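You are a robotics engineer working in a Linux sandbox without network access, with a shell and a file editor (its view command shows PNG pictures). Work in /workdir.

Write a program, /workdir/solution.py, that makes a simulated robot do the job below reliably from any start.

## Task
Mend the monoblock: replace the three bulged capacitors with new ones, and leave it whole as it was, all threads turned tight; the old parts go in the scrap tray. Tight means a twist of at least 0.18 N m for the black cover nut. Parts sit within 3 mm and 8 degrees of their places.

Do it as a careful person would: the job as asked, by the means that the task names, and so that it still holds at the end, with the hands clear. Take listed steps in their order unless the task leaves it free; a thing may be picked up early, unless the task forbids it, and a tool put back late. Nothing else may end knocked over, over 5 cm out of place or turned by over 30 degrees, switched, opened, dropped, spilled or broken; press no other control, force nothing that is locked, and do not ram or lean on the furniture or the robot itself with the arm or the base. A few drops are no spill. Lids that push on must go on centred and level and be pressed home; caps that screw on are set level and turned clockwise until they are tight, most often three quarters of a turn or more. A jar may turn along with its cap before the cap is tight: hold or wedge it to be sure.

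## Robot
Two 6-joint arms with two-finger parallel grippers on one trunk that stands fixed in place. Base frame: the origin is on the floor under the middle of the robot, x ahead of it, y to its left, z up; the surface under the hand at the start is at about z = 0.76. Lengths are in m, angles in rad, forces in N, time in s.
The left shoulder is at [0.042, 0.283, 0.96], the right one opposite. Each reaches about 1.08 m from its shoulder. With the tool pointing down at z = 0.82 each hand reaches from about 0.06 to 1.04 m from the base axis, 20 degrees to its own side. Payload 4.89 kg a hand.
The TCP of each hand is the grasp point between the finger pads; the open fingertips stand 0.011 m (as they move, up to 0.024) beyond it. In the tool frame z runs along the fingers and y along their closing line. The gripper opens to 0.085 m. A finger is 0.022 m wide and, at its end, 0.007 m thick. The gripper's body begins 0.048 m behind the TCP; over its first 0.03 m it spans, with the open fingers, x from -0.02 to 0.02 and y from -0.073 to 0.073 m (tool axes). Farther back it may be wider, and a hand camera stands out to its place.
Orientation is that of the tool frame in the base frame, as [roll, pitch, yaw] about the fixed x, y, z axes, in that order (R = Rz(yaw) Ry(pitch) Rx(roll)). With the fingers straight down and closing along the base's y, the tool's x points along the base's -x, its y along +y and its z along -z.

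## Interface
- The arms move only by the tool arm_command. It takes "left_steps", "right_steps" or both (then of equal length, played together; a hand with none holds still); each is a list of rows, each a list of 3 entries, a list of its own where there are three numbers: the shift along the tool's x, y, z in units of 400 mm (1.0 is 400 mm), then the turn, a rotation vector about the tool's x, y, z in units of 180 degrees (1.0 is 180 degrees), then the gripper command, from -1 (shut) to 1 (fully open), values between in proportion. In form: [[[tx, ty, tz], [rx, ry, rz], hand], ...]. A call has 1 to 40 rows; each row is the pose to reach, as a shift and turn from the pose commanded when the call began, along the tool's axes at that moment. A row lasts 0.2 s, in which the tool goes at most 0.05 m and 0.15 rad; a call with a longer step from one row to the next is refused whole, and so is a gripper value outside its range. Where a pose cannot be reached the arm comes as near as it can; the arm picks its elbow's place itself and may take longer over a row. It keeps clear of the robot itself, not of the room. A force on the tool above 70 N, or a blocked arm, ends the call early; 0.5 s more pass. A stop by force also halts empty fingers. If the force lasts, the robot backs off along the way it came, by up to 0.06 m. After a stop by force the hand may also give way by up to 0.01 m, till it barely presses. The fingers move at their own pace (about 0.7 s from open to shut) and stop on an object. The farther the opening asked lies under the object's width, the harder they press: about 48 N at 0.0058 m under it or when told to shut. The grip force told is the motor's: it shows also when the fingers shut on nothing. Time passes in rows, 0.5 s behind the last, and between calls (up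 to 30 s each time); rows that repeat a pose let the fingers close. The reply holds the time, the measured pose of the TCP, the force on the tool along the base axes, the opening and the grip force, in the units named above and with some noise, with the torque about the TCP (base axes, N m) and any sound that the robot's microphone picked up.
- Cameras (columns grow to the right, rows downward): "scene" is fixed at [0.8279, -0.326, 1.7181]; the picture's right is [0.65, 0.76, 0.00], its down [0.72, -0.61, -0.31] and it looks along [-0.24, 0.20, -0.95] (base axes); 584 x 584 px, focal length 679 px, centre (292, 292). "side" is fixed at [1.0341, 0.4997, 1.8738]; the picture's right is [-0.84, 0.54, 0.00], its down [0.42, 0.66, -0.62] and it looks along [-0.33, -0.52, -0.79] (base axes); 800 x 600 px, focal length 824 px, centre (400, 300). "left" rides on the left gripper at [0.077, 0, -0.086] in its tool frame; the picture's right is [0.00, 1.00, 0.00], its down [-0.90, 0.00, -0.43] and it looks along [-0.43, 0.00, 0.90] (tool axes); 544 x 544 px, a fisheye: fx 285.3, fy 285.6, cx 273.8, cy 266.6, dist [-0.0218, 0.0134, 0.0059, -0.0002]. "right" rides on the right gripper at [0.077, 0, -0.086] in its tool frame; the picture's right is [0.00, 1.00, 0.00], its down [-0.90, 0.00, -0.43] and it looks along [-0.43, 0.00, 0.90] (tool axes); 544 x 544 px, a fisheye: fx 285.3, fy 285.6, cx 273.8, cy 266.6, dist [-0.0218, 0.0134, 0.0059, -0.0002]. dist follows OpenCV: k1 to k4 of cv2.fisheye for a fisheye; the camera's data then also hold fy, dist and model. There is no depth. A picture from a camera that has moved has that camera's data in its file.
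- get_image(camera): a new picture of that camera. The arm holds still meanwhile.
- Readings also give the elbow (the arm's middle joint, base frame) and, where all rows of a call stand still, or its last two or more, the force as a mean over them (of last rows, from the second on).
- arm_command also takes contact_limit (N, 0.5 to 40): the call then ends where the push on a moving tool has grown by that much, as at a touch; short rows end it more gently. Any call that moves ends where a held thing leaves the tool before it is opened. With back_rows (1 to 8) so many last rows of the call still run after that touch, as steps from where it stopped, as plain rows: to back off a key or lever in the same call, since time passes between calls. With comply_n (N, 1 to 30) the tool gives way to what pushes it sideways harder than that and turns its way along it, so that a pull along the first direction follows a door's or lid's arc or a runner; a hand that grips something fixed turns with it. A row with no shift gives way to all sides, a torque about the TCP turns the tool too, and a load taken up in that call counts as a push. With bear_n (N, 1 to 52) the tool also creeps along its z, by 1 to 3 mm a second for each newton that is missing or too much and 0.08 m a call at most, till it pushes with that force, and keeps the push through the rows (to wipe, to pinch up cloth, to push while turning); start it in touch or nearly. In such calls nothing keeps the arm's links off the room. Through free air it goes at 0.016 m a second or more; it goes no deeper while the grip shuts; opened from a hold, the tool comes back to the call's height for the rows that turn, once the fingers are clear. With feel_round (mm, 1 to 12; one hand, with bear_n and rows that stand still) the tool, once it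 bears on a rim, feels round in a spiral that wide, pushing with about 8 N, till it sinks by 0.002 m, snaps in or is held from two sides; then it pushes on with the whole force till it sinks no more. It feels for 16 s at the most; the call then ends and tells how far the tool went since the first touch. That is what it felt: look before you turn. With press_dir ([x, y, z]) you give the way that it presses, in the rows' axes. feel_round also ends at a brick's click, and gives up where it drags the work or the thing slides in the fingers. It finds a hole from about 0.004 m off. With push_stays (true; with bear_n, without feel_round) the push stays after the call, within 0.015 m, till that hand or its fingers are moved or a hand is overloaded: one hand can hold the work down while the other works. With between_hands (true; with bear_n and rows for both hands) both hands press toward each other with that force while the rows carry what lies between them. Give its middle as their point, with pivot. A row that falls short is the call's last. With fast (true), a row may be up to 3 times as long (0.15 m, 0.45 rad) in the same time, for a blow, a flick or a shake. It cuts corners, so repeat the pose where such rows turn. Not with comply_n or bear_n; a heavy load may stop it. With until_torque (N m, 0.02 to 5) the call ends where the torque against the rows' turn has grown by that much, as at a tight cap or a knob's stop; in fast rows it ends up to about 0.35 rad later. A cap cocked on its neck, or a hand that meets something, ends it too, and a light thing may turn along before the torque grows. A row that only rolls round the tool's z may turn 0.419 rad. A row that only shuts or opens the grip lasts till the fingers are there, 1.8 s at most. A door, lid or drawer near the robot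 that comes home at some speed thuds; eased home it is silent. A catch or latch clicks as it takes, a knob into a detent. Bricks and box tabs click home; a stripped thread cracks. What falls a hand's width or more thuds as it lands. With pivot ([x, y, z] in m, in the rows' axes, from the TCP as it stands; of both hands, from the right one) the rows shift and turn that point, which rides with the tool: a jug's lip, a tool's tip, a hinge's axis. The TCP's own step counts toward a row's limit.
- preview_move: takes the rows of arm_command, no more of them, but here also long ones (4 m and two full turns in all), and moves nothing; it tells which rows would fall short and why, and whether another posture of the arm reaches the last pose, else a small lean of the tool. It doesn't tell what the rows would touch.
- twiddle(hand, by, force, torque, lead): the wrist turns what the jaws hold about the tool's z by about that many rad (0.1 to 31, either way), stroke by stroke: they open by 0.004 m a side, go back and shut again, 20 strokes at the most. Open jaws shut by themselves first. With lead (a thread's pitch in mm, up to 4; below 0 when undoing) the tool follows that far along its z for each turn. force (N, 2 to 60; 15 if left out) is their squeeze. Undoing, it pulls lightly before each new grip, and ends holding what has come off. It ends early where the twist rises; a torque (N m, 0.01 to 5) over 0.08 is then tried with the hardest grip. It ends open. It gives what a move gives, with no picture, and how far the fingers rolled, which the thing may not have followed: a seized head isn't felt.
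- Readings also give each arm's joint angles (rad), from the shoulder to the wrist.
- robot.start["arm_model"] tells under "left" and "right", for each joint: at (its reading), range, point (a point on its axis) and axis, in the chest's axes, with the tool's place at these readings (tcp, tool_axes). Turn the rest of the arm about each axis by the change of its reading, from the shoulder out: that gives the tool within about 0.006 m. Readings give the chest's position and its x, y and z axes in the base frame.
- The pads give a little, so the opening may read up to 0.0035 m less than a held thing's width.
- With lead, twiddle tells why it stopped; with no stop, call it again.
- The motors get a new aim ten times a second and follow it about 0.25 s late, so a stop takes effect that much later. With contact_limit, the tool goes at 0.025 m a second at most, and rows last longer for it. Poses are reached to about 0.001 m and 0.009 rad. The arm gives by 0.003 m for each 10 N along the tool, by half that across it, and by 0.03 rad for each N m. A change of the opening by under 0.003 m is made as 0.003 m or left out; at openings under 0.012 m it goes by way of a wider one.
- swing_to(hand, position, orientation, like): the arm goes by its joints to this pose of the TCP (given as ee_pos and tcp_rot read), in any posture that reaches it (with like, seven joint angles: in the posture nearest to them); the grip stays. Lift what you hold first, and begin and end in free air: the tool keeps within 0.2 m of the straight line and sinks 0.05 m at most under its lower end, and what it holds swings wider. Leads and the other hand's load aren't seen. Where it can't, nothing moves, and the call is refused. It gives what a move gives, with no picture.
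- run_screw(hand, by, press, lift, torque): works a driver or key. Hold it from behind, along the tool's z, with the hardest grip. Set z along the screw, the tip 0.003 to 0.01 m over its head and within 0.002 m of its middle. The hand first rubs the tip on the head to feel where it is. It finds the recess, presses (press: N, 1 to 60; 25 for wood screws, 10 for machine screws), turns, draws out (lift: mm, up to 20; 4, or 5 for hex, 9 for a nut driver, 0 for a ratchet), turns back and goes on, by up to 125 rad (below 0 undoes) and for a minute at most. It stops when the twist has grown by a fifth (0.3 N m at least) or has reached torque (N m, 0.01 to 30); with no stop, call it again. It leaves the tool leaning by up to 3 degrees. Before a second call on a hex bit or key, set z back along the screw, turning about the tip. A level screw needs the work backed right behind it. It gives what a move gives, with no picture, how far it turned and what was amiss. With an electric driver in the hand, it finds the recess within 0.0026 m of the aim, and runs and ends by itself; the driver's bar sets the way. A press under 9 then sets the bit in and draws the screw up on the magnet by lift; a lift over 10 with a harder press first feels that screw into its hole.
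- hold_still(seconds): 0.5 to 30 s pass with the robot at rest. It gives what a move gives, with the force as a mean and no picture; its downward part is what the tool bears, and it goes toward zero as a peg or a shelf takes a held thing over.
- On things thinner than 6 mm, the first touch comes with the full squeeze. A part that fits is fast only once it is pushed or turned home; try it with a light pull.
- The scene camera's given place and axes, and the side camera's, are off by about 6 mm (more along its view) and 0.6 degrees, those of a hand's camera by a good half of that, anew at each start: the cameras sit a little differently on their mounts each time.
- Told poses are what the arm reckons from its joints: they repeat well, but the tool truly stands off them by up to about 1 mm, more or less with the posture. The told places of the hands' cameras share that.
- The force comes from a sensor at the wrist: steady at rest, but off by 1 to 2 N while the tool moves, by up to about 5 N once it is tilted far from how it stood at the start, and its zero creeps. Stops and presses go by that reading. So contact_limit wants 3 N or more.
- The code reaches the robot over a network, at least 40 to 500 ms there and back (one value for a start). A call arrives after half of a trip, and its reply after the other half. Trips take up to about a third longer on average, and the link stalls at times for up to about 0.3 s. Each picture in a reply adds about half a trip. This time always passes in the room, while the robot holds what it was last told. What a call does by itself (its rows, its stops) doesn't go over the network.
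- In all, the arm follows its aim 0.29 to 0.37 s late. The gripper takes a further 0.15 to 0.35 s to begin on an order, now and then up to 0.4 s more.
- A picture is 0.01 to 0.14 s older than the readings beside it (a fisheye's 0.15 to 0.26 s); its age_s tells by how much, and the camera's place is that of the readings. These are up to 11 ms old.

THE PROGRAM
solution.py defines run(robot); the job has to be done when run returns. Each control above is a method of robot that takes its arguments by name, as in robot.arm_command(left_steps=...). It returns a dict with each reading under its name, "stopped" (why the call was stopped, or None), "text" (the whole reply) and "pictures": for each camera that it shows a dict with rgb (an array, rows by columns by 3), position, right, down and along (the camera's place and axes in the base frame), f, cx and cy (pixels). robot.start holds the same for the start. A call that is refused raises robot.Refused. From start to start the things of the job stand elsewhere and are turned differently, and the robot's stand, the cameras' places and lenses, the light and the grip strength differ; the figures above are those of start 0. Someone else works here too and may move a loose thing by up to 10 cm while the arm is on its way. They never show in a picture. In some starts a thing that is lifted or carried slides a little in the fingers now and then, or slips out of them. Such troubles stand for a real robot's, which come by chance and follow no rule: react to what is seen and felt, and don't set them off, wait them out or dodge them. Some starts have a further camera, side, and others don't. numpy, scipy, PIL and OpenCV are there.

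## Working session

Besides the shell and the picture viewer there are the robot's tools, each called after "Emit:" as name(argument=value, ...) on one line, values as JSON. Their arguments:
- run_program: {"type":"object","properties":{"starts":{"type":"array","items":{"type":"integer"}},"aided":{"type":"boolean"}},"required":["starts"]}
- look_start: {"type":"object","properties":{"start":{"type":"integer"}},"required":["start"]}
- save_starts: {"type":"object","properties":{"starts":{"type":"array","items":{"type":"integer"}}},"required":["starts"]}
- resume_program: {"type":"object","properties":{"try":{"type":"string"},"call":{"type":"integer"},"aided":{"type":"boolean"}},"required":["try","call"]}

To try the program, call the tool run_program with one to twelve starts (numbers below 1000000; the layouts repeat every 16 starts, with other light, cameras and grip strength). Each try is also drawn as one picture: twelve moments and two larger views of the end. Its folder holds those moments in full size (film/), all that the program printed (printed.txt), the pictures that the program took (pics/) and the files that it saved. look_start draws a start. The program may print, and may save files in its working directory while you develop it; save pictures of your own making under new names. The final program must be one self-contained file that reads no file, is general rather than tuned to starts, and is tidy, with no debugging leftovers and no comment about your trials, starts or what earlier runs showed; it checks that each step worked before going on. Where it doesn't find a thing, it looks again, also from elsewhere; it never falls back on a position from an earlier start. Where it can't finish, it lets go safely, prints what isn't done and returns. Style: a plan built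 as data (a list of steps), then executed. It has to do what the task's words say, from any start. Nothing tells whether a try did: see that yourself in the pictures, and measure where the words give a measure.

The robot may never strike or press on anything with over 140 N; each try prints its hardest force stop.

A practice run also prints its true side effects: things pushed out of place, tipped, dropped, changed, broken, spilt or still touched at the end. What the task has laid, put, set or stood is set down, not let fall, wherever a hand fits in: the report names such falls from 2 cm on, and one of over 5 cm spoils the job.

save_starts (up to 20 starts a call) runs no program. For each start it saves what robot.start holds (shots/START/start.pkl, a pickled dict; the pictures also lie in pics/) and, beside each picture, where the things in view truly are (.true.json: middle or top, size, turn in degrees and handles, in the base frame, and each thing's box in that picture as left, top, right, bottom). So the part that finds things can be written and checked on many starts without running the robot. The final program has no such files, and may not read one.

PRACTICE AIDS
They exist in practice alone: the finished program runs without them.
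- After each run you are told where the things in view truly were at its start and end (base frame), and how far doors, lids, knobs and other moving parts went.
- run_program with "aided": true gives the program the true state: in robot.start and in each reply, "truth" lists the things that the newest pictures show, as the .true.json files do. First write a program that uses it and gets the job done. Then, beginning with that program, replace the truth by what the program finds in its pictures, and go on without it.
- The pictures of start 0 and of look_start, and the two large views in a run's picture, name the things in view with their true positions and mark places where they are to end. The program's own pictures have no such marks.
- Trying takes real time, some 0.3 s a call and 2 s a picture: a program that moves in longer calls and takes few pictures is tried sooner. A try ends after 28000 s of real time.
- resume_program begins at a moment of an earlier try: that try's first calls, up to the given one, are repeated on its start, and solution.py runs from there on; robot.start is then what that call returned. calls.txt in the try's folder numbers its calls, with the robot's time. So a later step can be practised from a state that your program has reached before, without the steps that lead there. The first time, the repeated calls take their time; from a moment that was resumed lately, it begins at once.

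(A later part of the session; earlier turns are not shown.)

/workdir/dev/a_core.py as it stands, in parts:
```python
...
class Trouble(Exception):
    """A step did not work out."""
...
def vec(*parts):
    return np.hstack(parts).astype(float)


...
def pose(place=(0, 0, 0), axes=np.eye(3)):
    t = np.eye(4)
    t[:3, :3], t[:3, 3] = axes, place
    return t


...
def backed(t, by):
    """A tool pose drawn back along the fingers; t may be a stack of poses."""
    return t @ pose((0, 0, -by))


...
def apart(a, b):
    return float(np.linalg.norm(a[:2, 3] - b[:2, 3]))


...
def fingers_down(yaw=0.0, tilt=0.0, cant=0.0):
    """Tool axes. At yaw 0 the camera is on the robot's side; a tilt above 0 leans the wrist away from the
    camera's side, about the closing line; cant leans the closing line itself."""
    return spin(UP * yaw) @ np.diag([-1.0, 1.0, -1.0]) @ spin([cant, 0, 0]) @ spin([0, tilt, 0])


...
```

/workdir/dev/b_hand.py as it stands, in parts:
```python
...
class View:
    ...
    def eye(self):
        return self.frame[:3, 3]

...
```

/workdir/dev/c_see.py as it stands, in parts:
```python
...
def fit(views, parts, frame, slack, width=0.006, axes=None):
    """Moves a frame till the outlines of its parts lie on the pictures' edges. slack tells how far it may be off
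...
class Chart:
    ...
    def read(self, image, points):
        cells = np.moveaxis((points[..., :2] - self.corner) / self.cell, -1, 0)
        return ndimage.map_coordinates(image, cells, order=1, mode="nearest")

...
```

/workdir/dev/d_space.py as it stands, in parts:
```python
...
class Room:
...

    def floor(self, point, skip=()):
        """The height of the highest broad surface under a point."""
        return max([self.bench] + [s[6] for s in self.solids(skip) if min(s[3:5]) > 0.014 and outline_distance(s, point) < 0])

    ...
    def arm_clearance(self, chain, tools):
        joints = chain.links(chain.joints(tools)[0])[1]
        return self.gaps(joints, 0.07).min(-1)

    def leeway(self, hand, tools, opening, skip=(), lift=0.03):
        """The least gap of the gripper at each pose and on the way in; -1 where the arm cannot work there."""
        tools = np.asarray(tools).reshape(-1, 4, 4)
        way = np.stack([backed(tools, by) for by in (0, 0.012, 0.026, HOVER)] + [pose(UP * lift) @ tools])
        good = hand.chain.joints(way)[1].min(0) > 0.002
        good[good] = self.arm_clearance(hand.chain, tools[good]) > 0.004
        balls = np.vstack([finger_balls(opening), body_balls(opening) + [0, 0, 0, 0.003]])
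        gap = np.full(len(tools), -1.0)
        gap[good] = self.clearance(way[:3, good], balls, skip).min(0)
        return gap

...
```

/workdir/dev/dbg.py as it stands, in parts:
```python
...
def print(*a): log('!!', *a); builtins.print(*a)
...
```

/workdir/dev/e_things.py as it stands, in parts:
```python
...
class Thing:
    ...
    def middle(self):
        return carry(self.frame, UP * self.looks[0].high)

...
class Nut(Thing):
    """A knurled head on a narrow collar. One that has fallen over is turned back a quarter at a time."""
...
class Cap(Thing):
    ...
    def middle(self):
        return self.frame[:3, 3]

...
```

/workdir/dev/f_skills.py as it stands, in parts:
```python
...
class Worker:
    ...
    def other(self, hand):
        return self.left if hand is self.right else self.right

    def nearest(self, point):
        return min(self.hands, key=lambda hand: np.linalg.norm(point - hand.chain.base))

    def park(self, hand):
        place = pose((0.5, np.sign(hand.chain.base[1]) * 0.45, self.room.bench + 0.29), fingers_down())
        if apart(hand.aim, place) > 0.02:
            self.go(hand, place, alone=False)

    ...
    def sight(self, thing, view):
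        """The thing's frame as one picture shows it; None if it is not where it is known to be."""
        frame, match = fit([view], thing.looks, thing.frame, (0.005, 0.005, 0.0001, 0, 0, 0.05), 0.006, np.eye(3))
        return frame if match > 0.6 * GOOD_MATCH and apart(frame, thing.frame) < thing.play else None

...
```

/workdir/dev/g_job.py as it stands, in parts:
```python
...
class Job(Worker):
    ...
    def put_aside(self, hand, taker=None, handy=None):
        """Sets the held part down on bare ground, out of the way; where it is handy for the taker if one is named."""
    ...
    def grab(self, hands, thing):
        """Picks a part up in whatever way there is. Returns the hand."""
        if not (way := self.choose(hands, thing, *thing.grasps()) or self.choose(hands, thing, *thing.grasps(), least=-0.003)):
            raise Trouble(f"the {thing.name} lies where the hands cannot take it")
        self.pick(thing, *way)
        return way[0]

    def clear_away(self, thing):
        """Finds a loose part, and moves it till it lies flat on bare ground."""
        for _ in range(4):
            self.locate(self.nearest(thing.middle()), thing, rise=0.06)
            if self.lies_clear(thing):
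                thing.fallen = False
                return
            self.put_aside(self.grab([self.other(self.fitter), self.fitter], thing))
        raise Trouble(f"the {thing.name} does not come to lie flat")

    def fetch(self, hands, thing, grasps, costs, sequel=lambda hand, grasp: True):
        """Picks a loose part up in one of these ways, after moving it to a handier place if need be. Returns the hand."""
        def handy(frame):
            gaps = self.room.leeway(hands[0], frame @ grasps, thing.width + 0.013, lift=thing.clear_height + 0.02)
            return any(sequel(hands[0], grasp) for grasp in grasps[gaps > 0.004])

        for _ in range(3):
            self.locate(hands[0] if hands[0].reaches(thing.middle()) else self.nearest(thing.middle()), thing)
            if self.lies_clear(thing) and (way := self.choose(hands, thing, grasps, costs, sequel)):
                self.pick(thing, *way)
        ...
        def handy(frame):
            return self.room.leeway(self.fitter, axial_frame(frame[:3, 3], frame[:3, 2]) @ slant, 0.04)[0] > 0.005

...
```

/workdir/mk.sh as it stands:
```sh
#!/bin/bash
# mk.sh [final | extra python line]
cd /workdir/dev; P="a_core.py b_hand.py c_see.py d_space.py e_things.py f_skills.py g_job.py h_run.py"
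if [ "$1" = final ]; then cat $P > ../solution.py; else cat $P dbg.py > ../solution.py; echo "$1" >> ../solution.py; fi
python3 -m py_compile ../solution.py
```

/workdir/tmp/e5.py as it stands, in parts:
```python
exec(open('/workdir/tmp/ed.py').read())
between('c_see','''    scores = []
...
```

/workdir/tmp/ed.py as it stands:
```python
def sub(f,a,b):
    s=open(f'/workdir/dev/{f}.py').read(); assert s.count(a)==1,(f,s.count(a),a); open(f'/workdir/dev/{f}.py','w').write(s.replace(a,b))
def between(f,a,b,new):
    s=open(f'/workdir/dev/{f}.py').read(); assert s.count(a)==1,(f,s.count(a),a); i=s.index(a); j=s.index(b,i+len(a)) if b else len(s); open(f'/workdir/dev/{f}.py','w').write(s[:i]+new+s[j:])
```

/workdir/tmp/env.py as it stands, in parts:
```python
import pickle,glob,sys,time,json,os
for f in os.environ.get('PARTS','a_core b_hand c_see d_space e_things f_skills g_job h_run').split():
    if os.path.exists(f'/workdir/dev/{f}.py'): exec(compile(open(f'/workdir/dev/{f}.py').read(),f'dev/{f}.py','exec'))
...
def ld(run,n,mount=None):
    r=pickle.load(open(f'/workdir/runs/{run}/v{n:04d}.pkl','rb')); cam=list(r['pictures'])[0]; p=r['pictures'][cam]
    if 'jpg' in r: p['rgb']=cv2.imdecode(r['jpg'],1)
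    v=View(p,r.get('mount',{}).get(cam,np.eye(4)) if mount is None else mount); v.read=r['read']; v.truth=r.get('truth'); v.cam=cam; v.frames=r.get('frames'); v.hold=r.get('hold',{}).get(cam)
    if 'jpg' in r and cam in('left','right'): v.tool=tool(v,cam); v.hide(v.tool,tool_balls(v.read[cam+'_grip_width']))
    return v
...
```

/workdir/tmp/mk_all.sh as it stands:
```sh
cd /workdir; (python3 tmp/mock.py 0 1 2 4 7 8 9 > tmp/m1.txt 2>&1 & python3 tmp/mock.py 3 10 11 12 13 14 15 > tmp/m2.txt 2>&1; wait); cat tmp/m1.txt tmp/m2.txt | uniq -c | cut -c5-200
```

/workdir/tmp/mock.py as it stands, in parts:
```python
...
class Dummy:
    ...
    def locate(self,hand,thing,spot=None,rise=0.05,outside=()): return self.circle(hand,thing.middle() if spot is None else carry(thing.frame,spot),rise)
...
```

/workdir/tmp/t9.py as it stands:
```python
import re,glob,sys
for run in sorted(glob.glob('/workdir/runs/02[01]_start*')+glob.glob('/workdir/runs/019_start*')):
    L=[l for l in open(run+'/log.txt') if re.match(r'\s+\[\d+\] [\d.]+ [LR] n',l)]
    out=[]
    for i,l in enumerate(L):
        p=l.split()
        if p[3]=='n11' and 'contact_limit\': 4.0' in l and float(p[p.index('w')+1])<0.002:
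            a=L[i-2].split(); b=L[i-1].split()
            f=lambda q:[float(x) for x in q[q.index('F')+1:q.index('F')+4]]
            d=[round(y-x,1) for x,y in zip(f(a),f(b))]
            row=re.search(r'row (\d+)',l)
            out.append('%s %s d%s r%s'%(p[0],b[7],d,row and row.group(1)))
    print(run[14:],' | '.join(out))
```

```bash
cd /workdir && n=$(grep -n 'no clear way' runs/022_start12/log.txt | head -1 | cut -d: -f1); sed -n "$((n-14)),$((n+32))p" runs/022_start12/log.txt | cut -c1-190
```

```text
   [248] pic right
   locate right cover nut<0.6591 -0.3606 0.7848 y-154.5 z[ 1.    0.01 -0.  ]> ->  
   choose cover nut<0.6591 -0.3606 0.7848 y-154.5 z[ 1.    0.01 -0.  ]> arr264 arr264 -> (left <-0.0139 -0.0000 -0.0118 y-0.0 z[0.71 0.   0.71]> 0.0370) cpu 0.1
   [249] 444.6 R n17 0.4997 -0.4497 1.0500 y-0.002 F -0.2 0.1 -0.7 Tz -0.04 w 0.0852 0.0  
   [250] 450.2 L n20 0.6220 -0.3617 0.8295 y0.020 F -0.1 1.5 -1.4 Tz -0.18 w 0.0352 0.1  
   [251] pic left
   sight cover nut<0.6591 -0.3606 0.7848 y-154.5 z[ 1.    0.01 -0.  ]> -> <0.6576 -0.3606 0.7848 y-154.5 z[ 1.    0.01 -0.  ]> m0.56
   [252] 452.3 L n2 0.6191 -0.3605 0.8261 y0.020 F 0.7 1.6 -1.3 Tz -0.18 w 0.0352 0.1  
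   [253] 453.7 L n2 0.6316 -0.3605 0.8134 y0.021 F 0.1 1.4 -1.5 Tz -0.17 w 0.0352 0.0 {'contact_limit': 5} 
   [254] 454.8 L n2 0.6311 -0.3603 0.8141 y0.020 F 0.1 1.6 -1.6 Tz -0.19 w 0.0352 0.0  
   [255] 455.9 L n2 0.6321 -0.3611 0.8140 y0.020 F -0.1 1.3 -1.4 Tz -0.17 w 0.0352 0.1  
   [256] 458.1 L n8 0.6477 -0.3615 0.7983 y0.020 F -0.3 1.7 -1.2 Tz -0.19 w 0.0352 0.0 {'contact_limit': 4.0} 
   [257] 460.1 L n1 0.6476 -0.3615 0.7985 y0.020 F 0.1 1.4 -1.4 Tz -0.17 w 0.0232 21.8  
   [258] 461.8 L n5 0.6478 -0.3613 0.8173 y0.020 F 0.4 1.4 -1.8 Tz -0.17 w 0.0232 21.5 {'contact_limit': 15} 
!! right: there is no clear way for the arm
!! let go: there is no clear way for the arm
!! let go: there is no clear way for the arm
!! let go: there is no clear way for the arm
   [259] 466.9 L n40 0.6481 -0.3613 0.7986 y0.019 F -0.1 1.6 -0.6 Tz -0.17 w 0.0232 21.8 {'contact_limit': 4.0} ["stopped in row 13 (left hand): the force on the tool changed by as much as w
   [260] 467.9 L n1 0.6481 -0.3613 0.7986 y0.019 F 0.2 1.6 -1.1 Tz -0.18 w 0.0232 21.3  
   [261] 469.2 L n1 0.6481 -0.3613 0.7986 y0.019 F 0.0 1.8 -1.3 Tz -0.2 w 0.0352 0.1  
   [262] 470.4 L n3 0.6196 -0.3614 0.8259 y0.019 F 0.4 1.6 -1.4 Tz -0.17 w 0.0352 0.1  
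   [263] 475.2 L n20 0.4977 0.4502 1.0485 y-0.002 F -0.1 -0.2 0.0 Tz 0.0 w 0.0352 0.1  
   [264] 479.1 R n16 0.6743 -0.3597 0.8450 y-1.903 F -0.7 0.3 -0.3 Tz 0.0 w 0.0852 0.1  
   [265] pic right
   [266] 481.1 R n6 0.6743 -0.3598 0.8454 y0.093 F -0.5 0.3 -0.4 Tz -0.01 w 0.0852 0.1  
   [267] pic right
   [268] 483.2 R n6 0.6742 -0.3596 0.8455 y2.095 F -0.1 0.5 -0.6 Tz 0.01 w 0.0852 0.0  
   [269] pic right
   locate right cover nut<0.6595 -0.3605 0.7856 y-173.6 z[ 1.    0.02 -0.01]> ->  
   choose cover nut<0.6595 -0.3605 0.7856 y-173.6 z[ 1.    0.02 -0.01]> arr264 arr264 -> (left <-0.0139 -0.0000 -0.0118 y-0.0 z[0.71 0.   0.71]> 0.0370) cpu 0.1
   [270] 490.3 R n17 0.5001 -0.4493 1.0499 y-0.001 F -0.3 0.8 -0.5 Tz -0.01 w 0.0852 0.0  
   [271] 495.9 L n20 0.6220 -0.3613 0.8306 y0.023 F 0.1 1.5 -1.8 Tz -0.18 w 0.0352 0.1  
   [272] pic left
   sight cover nut<0.6595 -0.3605 0.7856 y-173.6 z[ 1.    0.02 -0.01]> -> <0.6581 -0.3607 0.7855 y-173.6 z[ 1.    0.02 -0.01]> m0.54
   [273] 497.9 L n2 0.6190 -0.3616 0.8274 y0.023 F -0.1 1.6 -1.4 Tz -0.18 w 0.0352 0.0  
   [274] 499.3 L n2 0.6324 -0.3612 0.8147 y0.023 F -0.2 1.6 -1.1 Tz -0.16 w 0.0352 0.0 {'contact_limit': 5} 
   [275] 500.4 L n2 0.6323 -0.3614 0.8149 y0.023 F -0.4 1.5 -1.1 Tz -0.14 w 0.0352 0.0  
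   [276] 502.7 L n8 0.6475 -0.3605 0.7995 y0.023 F -0.5 1.7 -1.1 Tz -0.19 w 0.0352 0.1 {'contact_limit': 4.0} 
   [277] 504.2 L n1 0.6475 -0.3604 0.7995 y0.023 F -0.5 1.4 -1.2 Tz -0.16 w 0.0232 22.0  
   [278] 505.9 L n5 0.6476 -0.3605 0.8184 y0.023 F -0.2 1.6 -2.3 Tz -0.21 w 0.0232 22.0 {'contact_limit': 15} 
!! right: there is no clear way for the arm
!! let go: there is no clear way for the arm
!! let go: there is no clear way for the arm
!! let go: there is no clear way for the arm
   [279] 511.1 L n40 0.6476 -0.3603 0.7995 y0.023 F 0.3 1.2 -0.8 Tz -0.13 w 0.0232 21.1 {'contact_limit': 4.0} ["stopped in row 13 (left hand): the force on the tool changed by as much as wa
   [280] 512.0 L n1 0.6476 -0.3603 0.7995 y0.023 F 0.3 1.4 -1.1 Tz -0.18 w 0.0232 21.6  
```

```bash
cd /workdir && cat > tmp/e6.py <<'EOF'
exec(open('/workdir/tmp/ed.py').read())
sub('f_skills',"apart(frame, thing.frame) < thing.play else None","apart(frame, thing.frame) < thing.play * (1 + thing.fallen) else None")
sub('f_skills',"""        place = pose((0.5, np.sign(hand.chain.base[1]) * 0.45, self.room.bench + 0.29), fingers_down())
""","""        place = pose(self.room.parking(hand.chain.base[1]), fingers_down())
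""")
sub('d_space',"""    def floor(self, point, skip=()):""","""    def parking(self, side):
        \"\"\"Where the idle hand of that side waits.\"\"\"
        return vec(0.5, np.sign(side) * 0.45, self.bench + 0.29)

    def floor(self, point, skip=()):""")
sub('d_space',"""        good[good] = self.arm_clearance(hand.chain, tools[good]) > 0.004
""","""        good &= np.linalg.norm(backed(way, 0.16)[..., :3, 3] - self.parking(-hand.chain.base[1]), axis=-1).min(0) > 0.2
        good[good] = self.arm_clearance(hand.chain, tools[good]) > 0.004
""")
sub('g_job',"""        for _ in range(4):
            self.locate(self.nearest(thing.middle()), thing, rise=0.06)
""","""        def handy(frame):
            return any(self.room.leeway(hand, frame @ grasps[costs < 1], thing.width + 0.013).max() > 0.004 for hand in self.hands)

        grasps, costs = thing.grasps()
        for _ in range(4):
            self.locate(self.nearest(thing.middle()), thing, rise=0.06)
""")
sub('g_job',"""            self.put_aside(self.grab([self.other(self.fitter), self.fitter], thing))
        raise Trouble(f"the {thing.name} does not come to lie flat")""","""            self.put_aside(self.grab([self.other(self.fitter), self.fitter], thing), handy=handy)
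        raise Trouble(f"the {thing.name} does not come to lie flat")""")
EOF
python3 tmp/e6.py && ./mk.sh && bash tmp/mk_all.sh | grep -v "==="; cat > tmp/t.py <<'EOF'
exec(open('/workdir/tmp/env.py').read())
for run,ns in (('022_start20',(197,207,217)),):
  for n in ns:
    v=ld(run,n); nut=Nut()
    for name,fr in v.frames:
        if name=='cover nut' and abs(fr[2,2])<0.3:
            f,m=fit([v],nut.looks,fr,(0.005,0.005,0.0001,0,0,0.05),0.006,np.eye(3)); print(n,(f-fr)[:3,3]*1000,m)
EOF
python3 tmp/t.py; sed -i 's/02\[01\]_start\*/022_start9*/; s/+glob.glob(.\/workdir\/runs\/019_start\*.)//' tmp/t9.py; python3 tmp/t9.py
```

```text
  1   done to 16 calls 335 t 745 cpu 17
  1   done to 16 calls 335 t 735 cpu 16
  1   done to 16 calls 350 t 768 cpu 16
  1   done to 16 calls 348 t 752 cpu 16
  1   done to 16 calls 351 t 785 cpu 15
  1   done to 16 calls 361 t 789 cpu 18
  1   done to 16 calls 348 t 760 cpu 19
  1   done to 16 calls 335 t 729 cpu 15
  1   done to 16 calls 335 t 724 cpu 16
  1   done to 16 calls 351 t 780 cpu 11
  1   done to 16 calls 350 t 778 cpu 17
  1   done to 16 calls 339 t 760 cpu 18
  1   done to 16 calls 363 t 788 cpu 17
  1   done to 16 calls 362 t 799 cpu 19
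197 [ 3.6647 -0.1756  0.002 ] 0.8430581902830717
207 [ 4.6095 -0.2385  0.0063] 0.8020294731753459
217 [4.1782 0.006  0.0033] 0.8191500849740698
022_start9 [413] y-1.042 d[-0.2, -0.5, 0.0] r9 | [457] y0.001 d[-0.3, -0.1, 0.5] r10 | [501] y-0.526 d[0.1, 0.2, 1.0] r10
```

```bash
cd /workdir && ./mk.sh "DROP=0.15" && tail -1 solution.py
```

```text
DROP=0.15
```

Emit:
run_program(starts=[7,20,24,27,21,26,29,30,31,34], aided=true)

```text
start 7: the program ran to its end; ended at 1307 s after 694 calls; force stops 0; side effects: none; picture: runs/023_start7/film.png
truly, at the start (base frame, m): finned cover middle [0.838, -0.01, 0.835], turned -90.0 degrees; new capacitor middle [0.723, -0.184, 0.785], turned 25.0 degrees; new capacitor middle [0.946, 0.009, 0.772], turned -159.0 degrees; new capacitor middle [0.781, -0.145, 0.785], turned -30.0 degrees; black cover nut middle [0.838, 0.073, 0.855], turned -90.0 degrees; black cover nut middle [0.838, -0.093, 0.855], turned -90.0 degrees; scrap tray top [0.769, -0.316, 0.776], turned -88.0 degrees; monoblock chassis middle [0.838, -0.007, 0.813], turned -90.0 degrees; teal job board middle [0.808, -0.03, 0.772], turned -90.0 degrees; scrap tray middle [0.769, -0.316, 0.784], turned -88.0 degrees
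truly, at the end (base frame, m): clamp bar middle [0.707, 0.22, 0.78], turned -90.0 degrees; finned cover middle [0.818, -0.501, 0.793], turned -180.0 degrees; new capacitor middle [0.858, -0.163, 0.796], turned -92.0 degrees; new capacitor middle [0.857, -0.239, 0.796], turned -90.0 degrees; new capacitor middle [0.817, -0.165, 0.788], turned -173.0 degrees; black cover nut middle [0.718, 0.12, 0.779], turned -56.0 degrees; black cover nut middle [0.734, -0.09, 0.779], turned -133.0 degrees; bulged capacitor middle [0.807, -0.29, 0.789], turned -176.0 degrees; bulged capacitor middle [0.734, -0.322, 0.789], turned -177.0 degrees; bulged capacitor middle [0.772, -0.342, 0.789], turned -177.0 degrees; scrap tray top [0.769, -0.316, 0.776], turned -87.0 degrees; scrap tray middle [0.769, -0.316, 0.784], turned -87.0 degrees; block battery middle [0.971, -0.151, 0.768], turned -82.0 degrees; sponge middle [1.0, -0.32, 0.776]; block battery middle [1.029, -0.172, 0.768], turned -110.0 degrees; teal job board middle [0.808, -0.03, 0.772], turned -90.0 degrees
unscrew a cover nut: the cover nut slipped out of the fingers
lift off the cover: the cover slipped out of the fingers
pull a bulged capacitor and scrap it: the bulged capacitor slipped out of the fingers
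fit a new capacitor: the new capacitor slipped out of the fingers
fit a new capacitor: the new capacitor is not to be seen
fit a new capacitor: the new capacitor slipped out of the fingers
fit a new capacitor: the new capacitor is not to be seen
fit a new capacitor: the new capacitor is not to be seen
fit a new capacitor: the new capacitor is not to be seen
LEFT 8 t 1306.6

start 20: the program ran to its end; ended at 2196 s after 1100 calls; force stops 0; side effects: none; picture: runs/023_start20/film.png
truly, at the start (base frame, m): finned cover middle [0.838, -0.01, 0.835], turned -90.0 degrees; new capacitor middle [0.732, -0.107, 0.784], turned 112.0 degrees; new capacitor middle [0.709, -0.171, 0.784], turned 89.0 degrees; new capacitor middle [0.899, -0.144, 0.784], turned 29.0 degrees; black cover nut middle [0.838, 0.073, 0.855], turned -90.0 degrees; black cover nut middle [0.838, -0.093, 0.855], turned -90.0 degrees; scrap tray top [0.823, -0.342, 0.776], turned -90.0 degrees; scrap tray middle [0.823, -0.342, 0.784], turned -90.0 degrees
truly, at the end (base frame, m): finned cover middle [0.837, -0.013, 0.835], turned -89.0 degrees; new capacitor middle [0.86, -0.054, 0.805], turned -89.0 degrees; new capacitor middle [0.859, -0.012, 0.805], turned -89.0 degrees; new capacitor middle [0.859, 0.03, 0.806], turned -89.0 degrees; black cover nut middle [0.836, 0.071, 0.855], turned 75.0 degrees; black cover nut middle [0.838, -0.095, 0.855], turned -161.0 degrees; bulged capacitor middle [0.782, -0.317, 0.789], turned 177.0 degrees; bulged capacitor middle [0.865, -0.317, 0.789], turned 179.0 degrees; bulged capacitor middle [0.823, -0.324, 0.789], turned 180.0 degrees; scrap tray top [0.824, -0.342, 0.776], turned -90.0 degrees; scrap tray middle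 [0.824, -0.342, 0.784], turned -90.0 degrees
fit a new capacitor: the new capacitor slipped out of the fingers
fit a new capacitor: a new capacitor does not go into its socket
fit a new capacitor: the new capacitor slipped out of the fingers
put the hold-down bar back: the hold-down bar slipped out of the fingers
LEFT 0 t 2196.2

start 24: the program ran to its end; ended at 682 s after 355 calls; force stops 0; side effects: ca old0 was dropped, not set down; picture: runs/023_start24/film.png
truly, at the start (base frame, m): finned cover middle [0.788, -0.06, 0.835], turned -90.0 degrees; new capacitor middle [0.711, -0.192, 0.784], turned 91.0 degrees; new capacitor middle [0.896, -0.021, 0.772], turned -106.0 degrees; new capacitor middle [0.696, -0.273, 0.785], turned 13.0 degrees; black cover nut middle [0.788, 0.023, 0.855], turned -90.0 degrees; black cover nut middle [0.788, -0.143, 0.855], turned -90.0 degrees; scrap tray top [0.773, -0.392, 0.776], turned -90.0 degrees; scrap tray middle [0.773, -0.392, 0.784], turned -90.0 degrees
truly, at the end (base frame, m): clamp bar middle [0.749, 0.101, 0.78], turned -180.0 degrees; finned cover middle [0.748, 0.21, 0.805], turned -180.0 degrees; new capacitor middle [0.711, -0.191, 0.785], turned 91.0 degrees; new capacitor middle [0.896, -0.021, 0.772], turned -106.0 degrees; new capacitor middle [0.696, -0.273, 0.785], turned 13.0 degrees; black cover nut middle [0.668, 0.07, 0.779], turned -55.0 degrees; black cover nut middle [0.668, -0.111, 0.779], turned -150.0 degrees; bulged capacitor middle [0.791, -0.043, 0.806], turned -40.0 degrees; bulged capacitor middle [0.81, -0.06, 0.806], turned -90.0 degrees; bulged capacitor middle [0.81, -0.102, 0.806], turned -90.0 degrees; scrap tray top [0.773, -0.392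, 0.776], turned -90.0 degrees; monoblock chassis middle [0.788, -0.056, 0.813], turned -90.0 degrees; teal job board middle [0.758, -0.08, 0.772], turned -90.0 degrees; insulating tape middle [0.94, -0.1, 0.769], turned -90.0 degrees; block battery middle [0.92, -0.201, 0.768], turned -80.0 degrees; pliers middle [0.99, -0.008, 0.768], turned -10.0 degrees
lift off the hold-down bar: the hold-down bar slipped out of the fingers
pull a bulged capacitor and scrap it: the bulged capacitor slipped out of the fingers
pull a bulged capacitor and scrap it: the bulged capacitor is not to be seen
pull a bulged capacitor and scrap it: the bulged capacitor is not to be seen
pull a bulged capacitor and scrap it: the bulged capacitor is not to be seen
pull a bulged capacitor and scrap it: the bulged capacitor is not to be seen
pull a bulged capacitor and scrap it: the bulged capacitor is not to be seen
LEFT 11 t 681.5

start 27: the program ran to its end; ended at 880 s after 492 calls; force stops 0; side effects: none; picture: runs/023_start27/film.png
truly, at the start (base frame, m): finned cover middle [0.888, -0.11, 0.835], turned -90.0 degrees; new capacitor middle [0.986, -0.2, 0.778], turned -106.0 degrees; new capacitor middle [0.779, -0.14, 0.784], turned -10.0 degrees; new capacitor middle [0.787, -0.297, 0.784], turned 14.0 degrees; black cover nut middle [0.888, -0.027, 0.855], turned -90.0 degrees; black cover nut middle [0.888, -0.193, 0.855], turned -90.0 degrees; scrap tray top [0.873, -0.442, 0.776], turned -90.0 degrees; scrap tray middle [0.873, -0.442, 0.784], turned -90.0 degrees; teal job board middle [0.858, -0.13, 0.772], turned -90.0 degrees
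truly, at the end (base frame, m): clamp bar middle [0.869, 0.029, 0.78], turned -10.0 degrees; finned cover middle [0.868, -0.62, 0.793], turned -180.0 degrees; new capacitor middle [0.986, -0.2, 0.778], turned -106.0 degrees; new capacitor middle [0.78, -0.14, 0.785], turned -10.0 degrees; new capacitor middle [0.787, -0.296, 0.785], turned 14.0 degrees; black cover nut middle [0.768, 0.02, 0.779], turned -96.0 degrees; black cover nut middle [0.768, -0.219, 0.779], turned -146.0 degrees; bulged capacitor middle [0.83, -0.423, 0.789], turned 177.0 degrees; bulged capacitor middle [0.911, -0.11, 0.812], turned -90.0 degrees; bulged capacitor middle [0.91, -0.152, 0.806], turned -90.0 degrees; scrap tray top [0.873, -0.442, 0.776], turned -90.0 degrees; monoblock chassis middle [0.888, -0.106, 0.813], turned -90.0 degrees; teal job board middle [0.858, -0.13, 0.772], turned -90.0 degrees; insulating tape middle [1.04, -0.15, 0.769], turned -90.0 degrees; pliers middle [1.09, -0.058, 0.768], turned -10.0 degrees; flat screwdriver middle [1.1, 0.035, 0.775], turned 5.0 degrees
lift off the hold-down bar: the hold-down bar slipped out of the fingers
pull a bulged capacitor and scrap it: the bulged capacitor slipped out of the fingers
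pull a bulged capacitor and scrap it: the bulged capacitor is not to be seen
pull a bulged capacitor and scrap it: the bulged capacitor is not to be seen
pull a bulged capacitor and scrap it: the bulged capacitor is not to be seen
pull a bulged capacitor and scrap it: the bulged capacitor is not to be seen
pull a bulged capacitor and scrap it: the bulged capacitor is not to be seen
LEFT 10 t 879.5

start 21: the program ran to its end; ended at 1480 s after 929 calls; force stops 0; side effects: none; picture: runs/023_start21/film.png
truly, at the start (base frame, m): finned cover middle [0.788, -0.06, 0.835], turned -90.0 degrees; new capacitor middle [0.765, -0.199, 0.784], turned 46.0 degrees; new capacitor middle [0.7, -0.312, 0.784], turned 103.0 degrees; new capacitor middle [0.844, -0.225, 0.784], turned 112.0 degrees; black cover nut middle [0.788, 0.023, 0.855], turned -90.0 degrees; black cover nut middle [0.788, -0.143, 0.855], turned -90.0 degrees; scrap tray top [0.773, -0.392, 0.776], turned -90.0 degrees; scrap tray middle [0.773, -0.392, 0.784], turned -90.0 degrees; teal job board middle [0.758, -0.08, 0.772], turned -90.0 degrees; monoblock chassis middle [0.788, -0.057, 0.813], turned -90.0 degrees
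truly, at the end (base frame, m): finned cover middle [0.789, -0.061, 0.835], turned -90.0 degrees; new capacitor middle [0.81, -0.061, 0.806], turned -90.0 degrees; new capacitor middle [0.81, -0.019, 0.806], turned -90.0 degrees; new capacitor middle [0.81, -0.102, 0.806], turned -90.0 degrees; black cover nut middle [0.74, 0.053, 0.779], turned -36.0 degrees; black cover nut middle [0.68, -0.17, 0.779], turned -146.0 degrees; bulged capacitor middle [0.726, -0.376, 0.789], turned -179.0 degrees; bulged capacitor middle [0.81, -0.367, 0.789], turned -179.0 degrees; bulged capacitor middle [0.772, -0.413, 0.792], turned 179.0 degrees; scrap tray top [0.773, -0.392, 0.776], turned -90.0 degrees; cross screwdriver middle [0.99, 0.14, 0.775], turned -6.0 degrees; flat screwdriver middle [1.0, 0.085, 0.775], turned 5.0 degrees; pliers middle [0.99, -0.008, 0.768], turned -10.0 degrees; steel parts dish middle [0.97, 0.32, 0.781], turned -90.0 degrees; old timer board middle [1.125, 0.15, 0.764], turned -65.0 degrees; monoblock chassis middle [0.788, -0.057, 0.813], turned -90.0 degrees
fit a new capacitor: the new capacitor slipped out of the fingers
fit a new capacitor: the new capacitor slipped out of the fingers
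screw a cover nut tight: the cover nut slipped out of the fingers
screw a cover nut tight: the cover nut is not to be seen
screw a cover nut tight: the cover nut is not to be seen
screw a cover nut tight: the cover nut is not to be seen
screw a cover nut tight: the cover nut is not to be seen
screw a cover nut tight: the cover nut is not to be seen
LEFT 3 t 1479.6

start 26: the program ran to its end; ended at 1852 s after 898 calls; force stops 0; side effects: none; picture: runs/023_start26/film.png
truly, at the start (base frame, m): finned cover middle [0.738, -0.06, 0.835], turned -90.0 degrees; new capacitor middle [0.637, -0.039, 0.785], turned -63.0 degrees; new capacitor middle [0.623, -0.124, 0.785], turned 50.0 degrees; new capacitor middle [0.825, -0.244, 0.784], turned 91.0 degrees; black cover nut middle [0.738, 0.023, 0.855], turned -90.0 degrees; black cover nut middle [0.738, -0.143, 0.855], turned -90.0 degrees; scrap tray top [0.723, -0.392, 0.776], turned -90.0 degrees; scrap tray middle [0.723, -0.392, 0.784], turned -90.0 degrees; monoblock chassis middle [0.738, -0.057, 0.813], turned -90.0 degrees; teal job board middle [0.708, -0.08, 0.772], turned -90.0 degrees; sponge middle [0.9, -0.37, 0.776]; block battery middle [0.87, -0.202, 0.768], turned -80.0 degrees; block battery middle [0.929, -0.222, 0.768], turned -110.0 degrees; yellow wiping cloth middle [0.94, -0.559, 0.761], its own corners [[0.849, -0.501, 0.761], [0.85, -0.505, 0.763], [1.01, -0.483, 0.762], [1.009, -0.481, 0.761]], 52% lying open
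truly, at the end (base frame, m): clamp bar middle [0.698, 0.102, 0.78], turned -180.0 degrees; finned cover middle [0.717, 0.21, 0.805], turned -180.0 degrees; new capacitor middle [0.759, -0.06, 0.806], turned -90.0 degrees; new capacitor middle [0.758, -0.213, 0.796], turned -89.0 degrees; new capacitor middle [0.76, -0.019, 0.806], turned -90.0 degrees; black cover nut middle [0.618, 0.069, 0.779], turned -55.0 degrees; black cover nut middle [0.618, -0.211, 0.779], turned -57.0 degrees; bulged capacitor middle [0.771, -0.372, 0.789], turned 180.0 degrees; bulged capacitor middle [0.664, -0.366, 0.789], turned -180.0 degrees; bulged capacitor middle [0.715, -0.392, 0.794], turned -180.0 degrees; scrap tray top [0.723, -0.392, 0.776], turned -90.0 degrees; block battery middle [0.87, -0.202, 0.768], turned -80.0 degrees; teal job board middle [0.708, -0.08, 0.772], turned -90.0 degrees; monoblock chassis middle [0.738, -0.057, 0.813], turned -90.0 degrees; block battery middle [0.929, -0.222, 0.768], turned -110.0 degrees; insulating tape middle [0.89, -0.1, 0.769], turned -90.0 degrees
lift off the hold-down bar: the hold-down bar slipped out of the fingers
fit a new capacitor: the new capacitor is not to be seen
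fit a new capacitor: the new capacitor is not to be seen
fit a new capacitor: the new capacitor is not to be seen
fit a new capacitor: the new capacitor is not to be seen
fit a new capacitor: no new capacitor is to be seen
fit a new capacitor: no new capacitor is to be seen
fit a new capacitor: the new capacitor is not to be seen
LEFT 6 t 1850.9

start 29: the program ran to its end; ended at 1777 s after 919 calls; force stops 0; side effects: none; picture: runs/023_start29/film.png
truly, at the start (base frame, m): finned cover middle [0.788, -0.01, 0.835], turned -90.0 degrees; new capacitor middle [0.886, 0.026, 0.772], turned 1.0 degrees; new capacitor middle [0.689, -0.155, 0.784], turned 68.0 degrees; new capacitor middle [0.808, -0.246, 0.796], turned -94.0 degrees; black cover nut middle [0.788, 0.073, 0.855], turned -90.0 degrees; black cover nut middle [0.788, -0.093, 0.855], turned -90.0 degrees; scrap tray top [0.773, -0.342, 0.776], turned -90.0 degrees; scrap tray middle [0.773, -0.342, 0.784], turned -90.0 degrees; sponge middle [0.95, -0.32, 0.776]; monoblock chassis middle [0.788, -0.007, 0.813], turned -90.0 degrees; teal job board middle [0.758, -0.03, 0.772], turned -90.0 degrees; block battery middle [0.92, -0.152, 0.768], turned -80.0 degrees
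truly, at the end (base frame, m): finned cover middle [0.788, -0.01, 0.835], turned -90.0 degrees; new capacitor middle [0.81, -0.052, 0.806], turned -90.0 degrees; new capacitor middle [0.81, -0.01, 0.805], turned -90.0 degrees; new capacitor middle [0.81, 0.032, 0.806], turned -90.0 degrees; black cover nut middle [0.788, 0.073, 0.855], turned -131.0 degrees; black cover nut middle [0.788, -0.093, 0.855], turned 119.0 degrees; bulged capacitor middle [0.726, -0.322, 0.789], turned -179.0 degrees; bulged capacitor middle [0.811, -0.316, 0.789], turned -179.0 degrees; bulged capacitor middle [0.773, -0.323, 0.789], turned -179.0 degrees; scrap tray top [0.773, -0.342, 0.776], turned -90.0 degrees; scrap tray middle [0.773, -0.342, 0.784], turned -90.0 degrees
unscrew a cover nut: the cover nut slipped out of the fingers
lift off the cover: the cover slipped out of the fingers
screw a cover nut tight: the cover nut slipped out of the fingers
LEFT 0 t 1777.3

start 30: the program ran to its end; ended at 1597 s after 860 calls; force stops 1, the hardest at 70 N; side effects: none; picture: runs/023_start30/film.png
truly, at the start (base frame, m): finned cover middle [0.788, -0.06, 0.835], turned -90.0 degrees; new capacitor middle [0.832, -0.184, 0.785], turned 52.0 degrees; new capacitor middle [0.845, -0.282, 0.785], turned 158.0 degrees; new capacitor middle [0.896, 0.012, 0.772], turned 160.0 degrees; black cover nut middle [0.788, 0.023, 0.855], turned -90.0 degrees; black cover nut middle [0.788, -0.143, 0.855], turned -90.0 degrees; scrap tray top [0.773, -0.392, 0.776], turned -90.0 degrees; scrap tray middle [0.773, -0.392, 0.784], turned -90.0 degrees; teal job board middle [0.758, -0.08, 0.772], turned -90.0 degrees; monoblock chassis middle [0.788, -0.057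, 0.813], turned -90.0 degrees; block battery middle [0.92, -0.202, 0.768], turned -80.0 degrees; sponge middle [0.95, -0.37, 0.776]
truly, at the end (base frame, m): clamp bar middle [0.747, 0.1, 0.78], turned -180.0 degrees; finned cover middle [0.747, 0.22, 0.805], turned 180.0 degrees; new capacitor middle [0.809, -0.047, 0.806], turned -85.0 degrees; new capacitor middle [0.813, -0.088, 0.806], turned -85.0 degrees; new capacitor middle [0.691, -0.119, 0.785], turned -90.0 degrees; black cover nut middle [0.667, 0.07, 0.779], turned -54.0 degrees; black cover nut middle [0.678, -0.169, 0.779], turned -151.0 degrees; bulged capacitor middle [0.82, -0.377, 0.789], turned -180.0 degrees; bulged capacitor middle [0.72, -0.412, 0.788], turned 154.0 degrees; bulged capacitor middle [0.77, -0.418, 0.789], turned -180.0 degrees; scrap tray top [0.773, -0.392, 0.776], turned -90.0 degrees; monoblock chassis middle [0.791, -0.087, 0.813], turned -85.0 degrees; teal job board middle [0.758, -0.08, 0.772], turned -90.0 degrees; insulating tape middle [0.94, -0.1, 0.769], turned -90.0 degrees; block battery middle [0.92, -0.202, 0.768], turned -80.0 degrees; pliers middle [0.99, -0.008, 0.768], turned -10.0 degrees
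fit a new capacitor: the new capacitor slipped out of the fingers
fit a new capacitor: a new capacitor does not sit home
fit a new capacitor: the new capacitor does not come free
fit a new capacitor: the new capacitor is not to be seen
fit a new capacitor: a new capacitor does not go into its socket
fit a new capacitor: the new capacitor does not come free
fit a new capacitor: a new capacitor does not sit home
LEFT 7 t 1596.1

start 31: the program ran to its end; ended at 1227 s after 812 calls; force stops 1, the hardest at 202 N; side effects: none; picture: runs/023_start31/film.png
truly, at the start (base frame, m): finned cover middle [0.738, -0.01, 0.835], turned -90.0 degrees; new capacitor middle [0.779, 0.152, 0.785], turned -40.0 degrees; new capacitor middle [0.621, -0.05, 0.785], turned 23.0 degrees; new capacitor middle [0.601, -0.219, 0.784], turned 81.0 degrees; black cover nut middle [0.738, 0.073, 0.855], turned -90.0 degrees; black cover nut middle [0.738, -0.093, 0.855], turned -90.0 degrees; scrap tray top [0.724, -0.327, 0.776], turned 91.0 degrees; steel parts dish middle [0.92, 0.37, 0.781], turned -90.0 degrees; scrap tray middle [0.724, -0.327, 0.784], turned 91.0 degrees; cross screwdriver middle [0.94, 0.19, 0.775], turned -6.0 degrees; steel cup middle [0.89, 0.51, 0.785], turned -90.0 degrees; flat screwdriver middle [0.95, 0.135, 0.775], turned 5.0 degrees; monoblock chassis middle [0.738, -0.007, 0.813], turned -90.0 degrees; teal job board middle [0.708, -0.03, 0.772], turned -90.0 degrees; pliers middle [0.94, 0.042, 0.768], turned -10.0 degrees
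truly, at the end (base frame, m): clamp bar middle [0.658, 0.189, 0.78], turned -90.0 degrees; finned cover middle [0.718, 0.429, 0.793], turned 0.0 degrees; new capacitor middle [0.758, -0.163, 0.796], turned -87.0 degrees; new capacitor middle [0.76, -0.011, 0.806], turned -90.0 degrees; new capacitor middle [0.76, 0.033, 0.807], turned -90.0 degrees; black cover nut middle [0.618, 0.12, 0.779], turned -55.0 degrees; black cover nut middle [0.619, -0.139, 0.779], turned -58.0 degrees; bulged capacitor middle [0.773, -0.347, 0.789], turned -171.0 degrees; bulged capacitor middle [0.677, -0.302, 0.789], turned -178.0 degrees; bulged capacitor middle [0.722, -0.353, 0.789], turned -179.0 degrees; scrap tray top [0.724, -0.327, 0.776], turned 90.0 degrees; top tool cabinet drawer middle [0.08, -0.769, 0.872], slid to 0.0 (shut 0.0, open 0.375); second tool cabinet drawer middle [0.08, -0.769, 0.779], slid to 0.0 (shut 0.0, open 0.375); scrap tray middle [0.724, -0.328, 0.784], turned 90.0 degrees; third tool cabinet drawer middle [0.08, -0.769, 0.685], slid to 0.0 (shut 0.0, open 0.375)
truly, parts that move: top tool cabinet drawer slides from 0 (shut) to 375 (open) mm: 0 at the start, 0 to 0 on the way, 0 at the end; second tool cabinet drawer slides from 0 (shut) to 375 (open) mm: 0 at the start, 0 to 0 on the way, 0 at the end; third tool cabinet drawer slides from 0 (shut) to 375 (open) mm: 0 at the start, 0 to 0 on the way, 0 at the end
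fit a new capacitor: the new capacitor is not to be seen
fit a new capacitor: the new capacitor is not to be seen
fit a new capacitor: the new capacitor is not to be seen
fit a new capacitor: the new capacitor is not to be seen
fit a new capacitor: the new capacitor is not to be seen
fit a new capacitor: the right arm was stopped on its way: stopped in row 8 (right hand): the force on the tool passed its limit at 202 N (the readings are from after the stop); the commanded pose is now the measured one
LEFT 6 t 1226.9

start 34: the program ran to its end; ended at 1724 s after 940 calls; force stops 0; side effects: none; picture: runs/023_start34/film.png
truly, at the start (base frame, m): finned cover middle [0.838, -0.01, 0.835], turned -90.0 degrees; new capacitor middle [0.824, -0.142, 0.784], turned 87.0 degrees; new capacitor middle [0.736, -0.165, 0.784], turned -55.0 degrees; new capacitor middle [0.946, 0.022, 0.772], turned 31.0 degrees; black cover nut middle [0.838, 0.073, 0.855], turned -90.0 degrees; black cover nut middle [0.838, -0.093, 0.855], turned -90.0 degrees; scrap tray top [0.825, -0.326, 0.776], turned 70.0 degrees; scrap tray middle [0.825, -0.326, 0.784], turned 70.0 degrees; monoblock chassis middle [0.838, -0.007, 0.813], turned -90.0 degrees; sponge middle [1.0, -0.32, 0.776]; teal job board middle [0.808, -0.03, 0.772], turned -90.0 degrees; block battery middle [0.97, -0.152, 0.768], turned -80.0 degrees
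truly, at the end (base frame, m): finned cover middle [0.838, -0.01, 0.835], turned -90.0 degrees; new capacitor middle [0.86, -0.011, 0.806], turned -90.0 degrees; new capacitor middle [0.861, 0.032, 0.805], turned -90.0 degrees; new capacitor middle [0.86, -0.052, 0.806], turned -90.0 degrees; black cover nut middle [0.839, 0.073, 0.855], turned 102.0 degrees; black cover nut middle [0.838, -0.093, 0.855], turned 95.0 degrees; bulged capacitor middle [0.784, -0.307, 0.789], turned -108.0 degrees; bulged capacitor middle [0.872, -0.339, 0.789], turned -110.0 degrees; bulged capacitor middle [0.841, -0.326, 0.792], turned -109.0 degrees; scrap tray top [0.822, -0.321, 0.776], turned 71.0 degrees; scrap tray middle [0.822, -0.321, 0.784], turned 71.0 degrees
unscrew a cover nut: the cover nut slipped out of the fingers
lift off the cover: the cover slipped out of the fingers
fit a new capacitor: the fingers did not close on the new capacitor
fit a new capacitor: the new capacitor slipped out of the fingers
LEFT 0 t 1724.4
```

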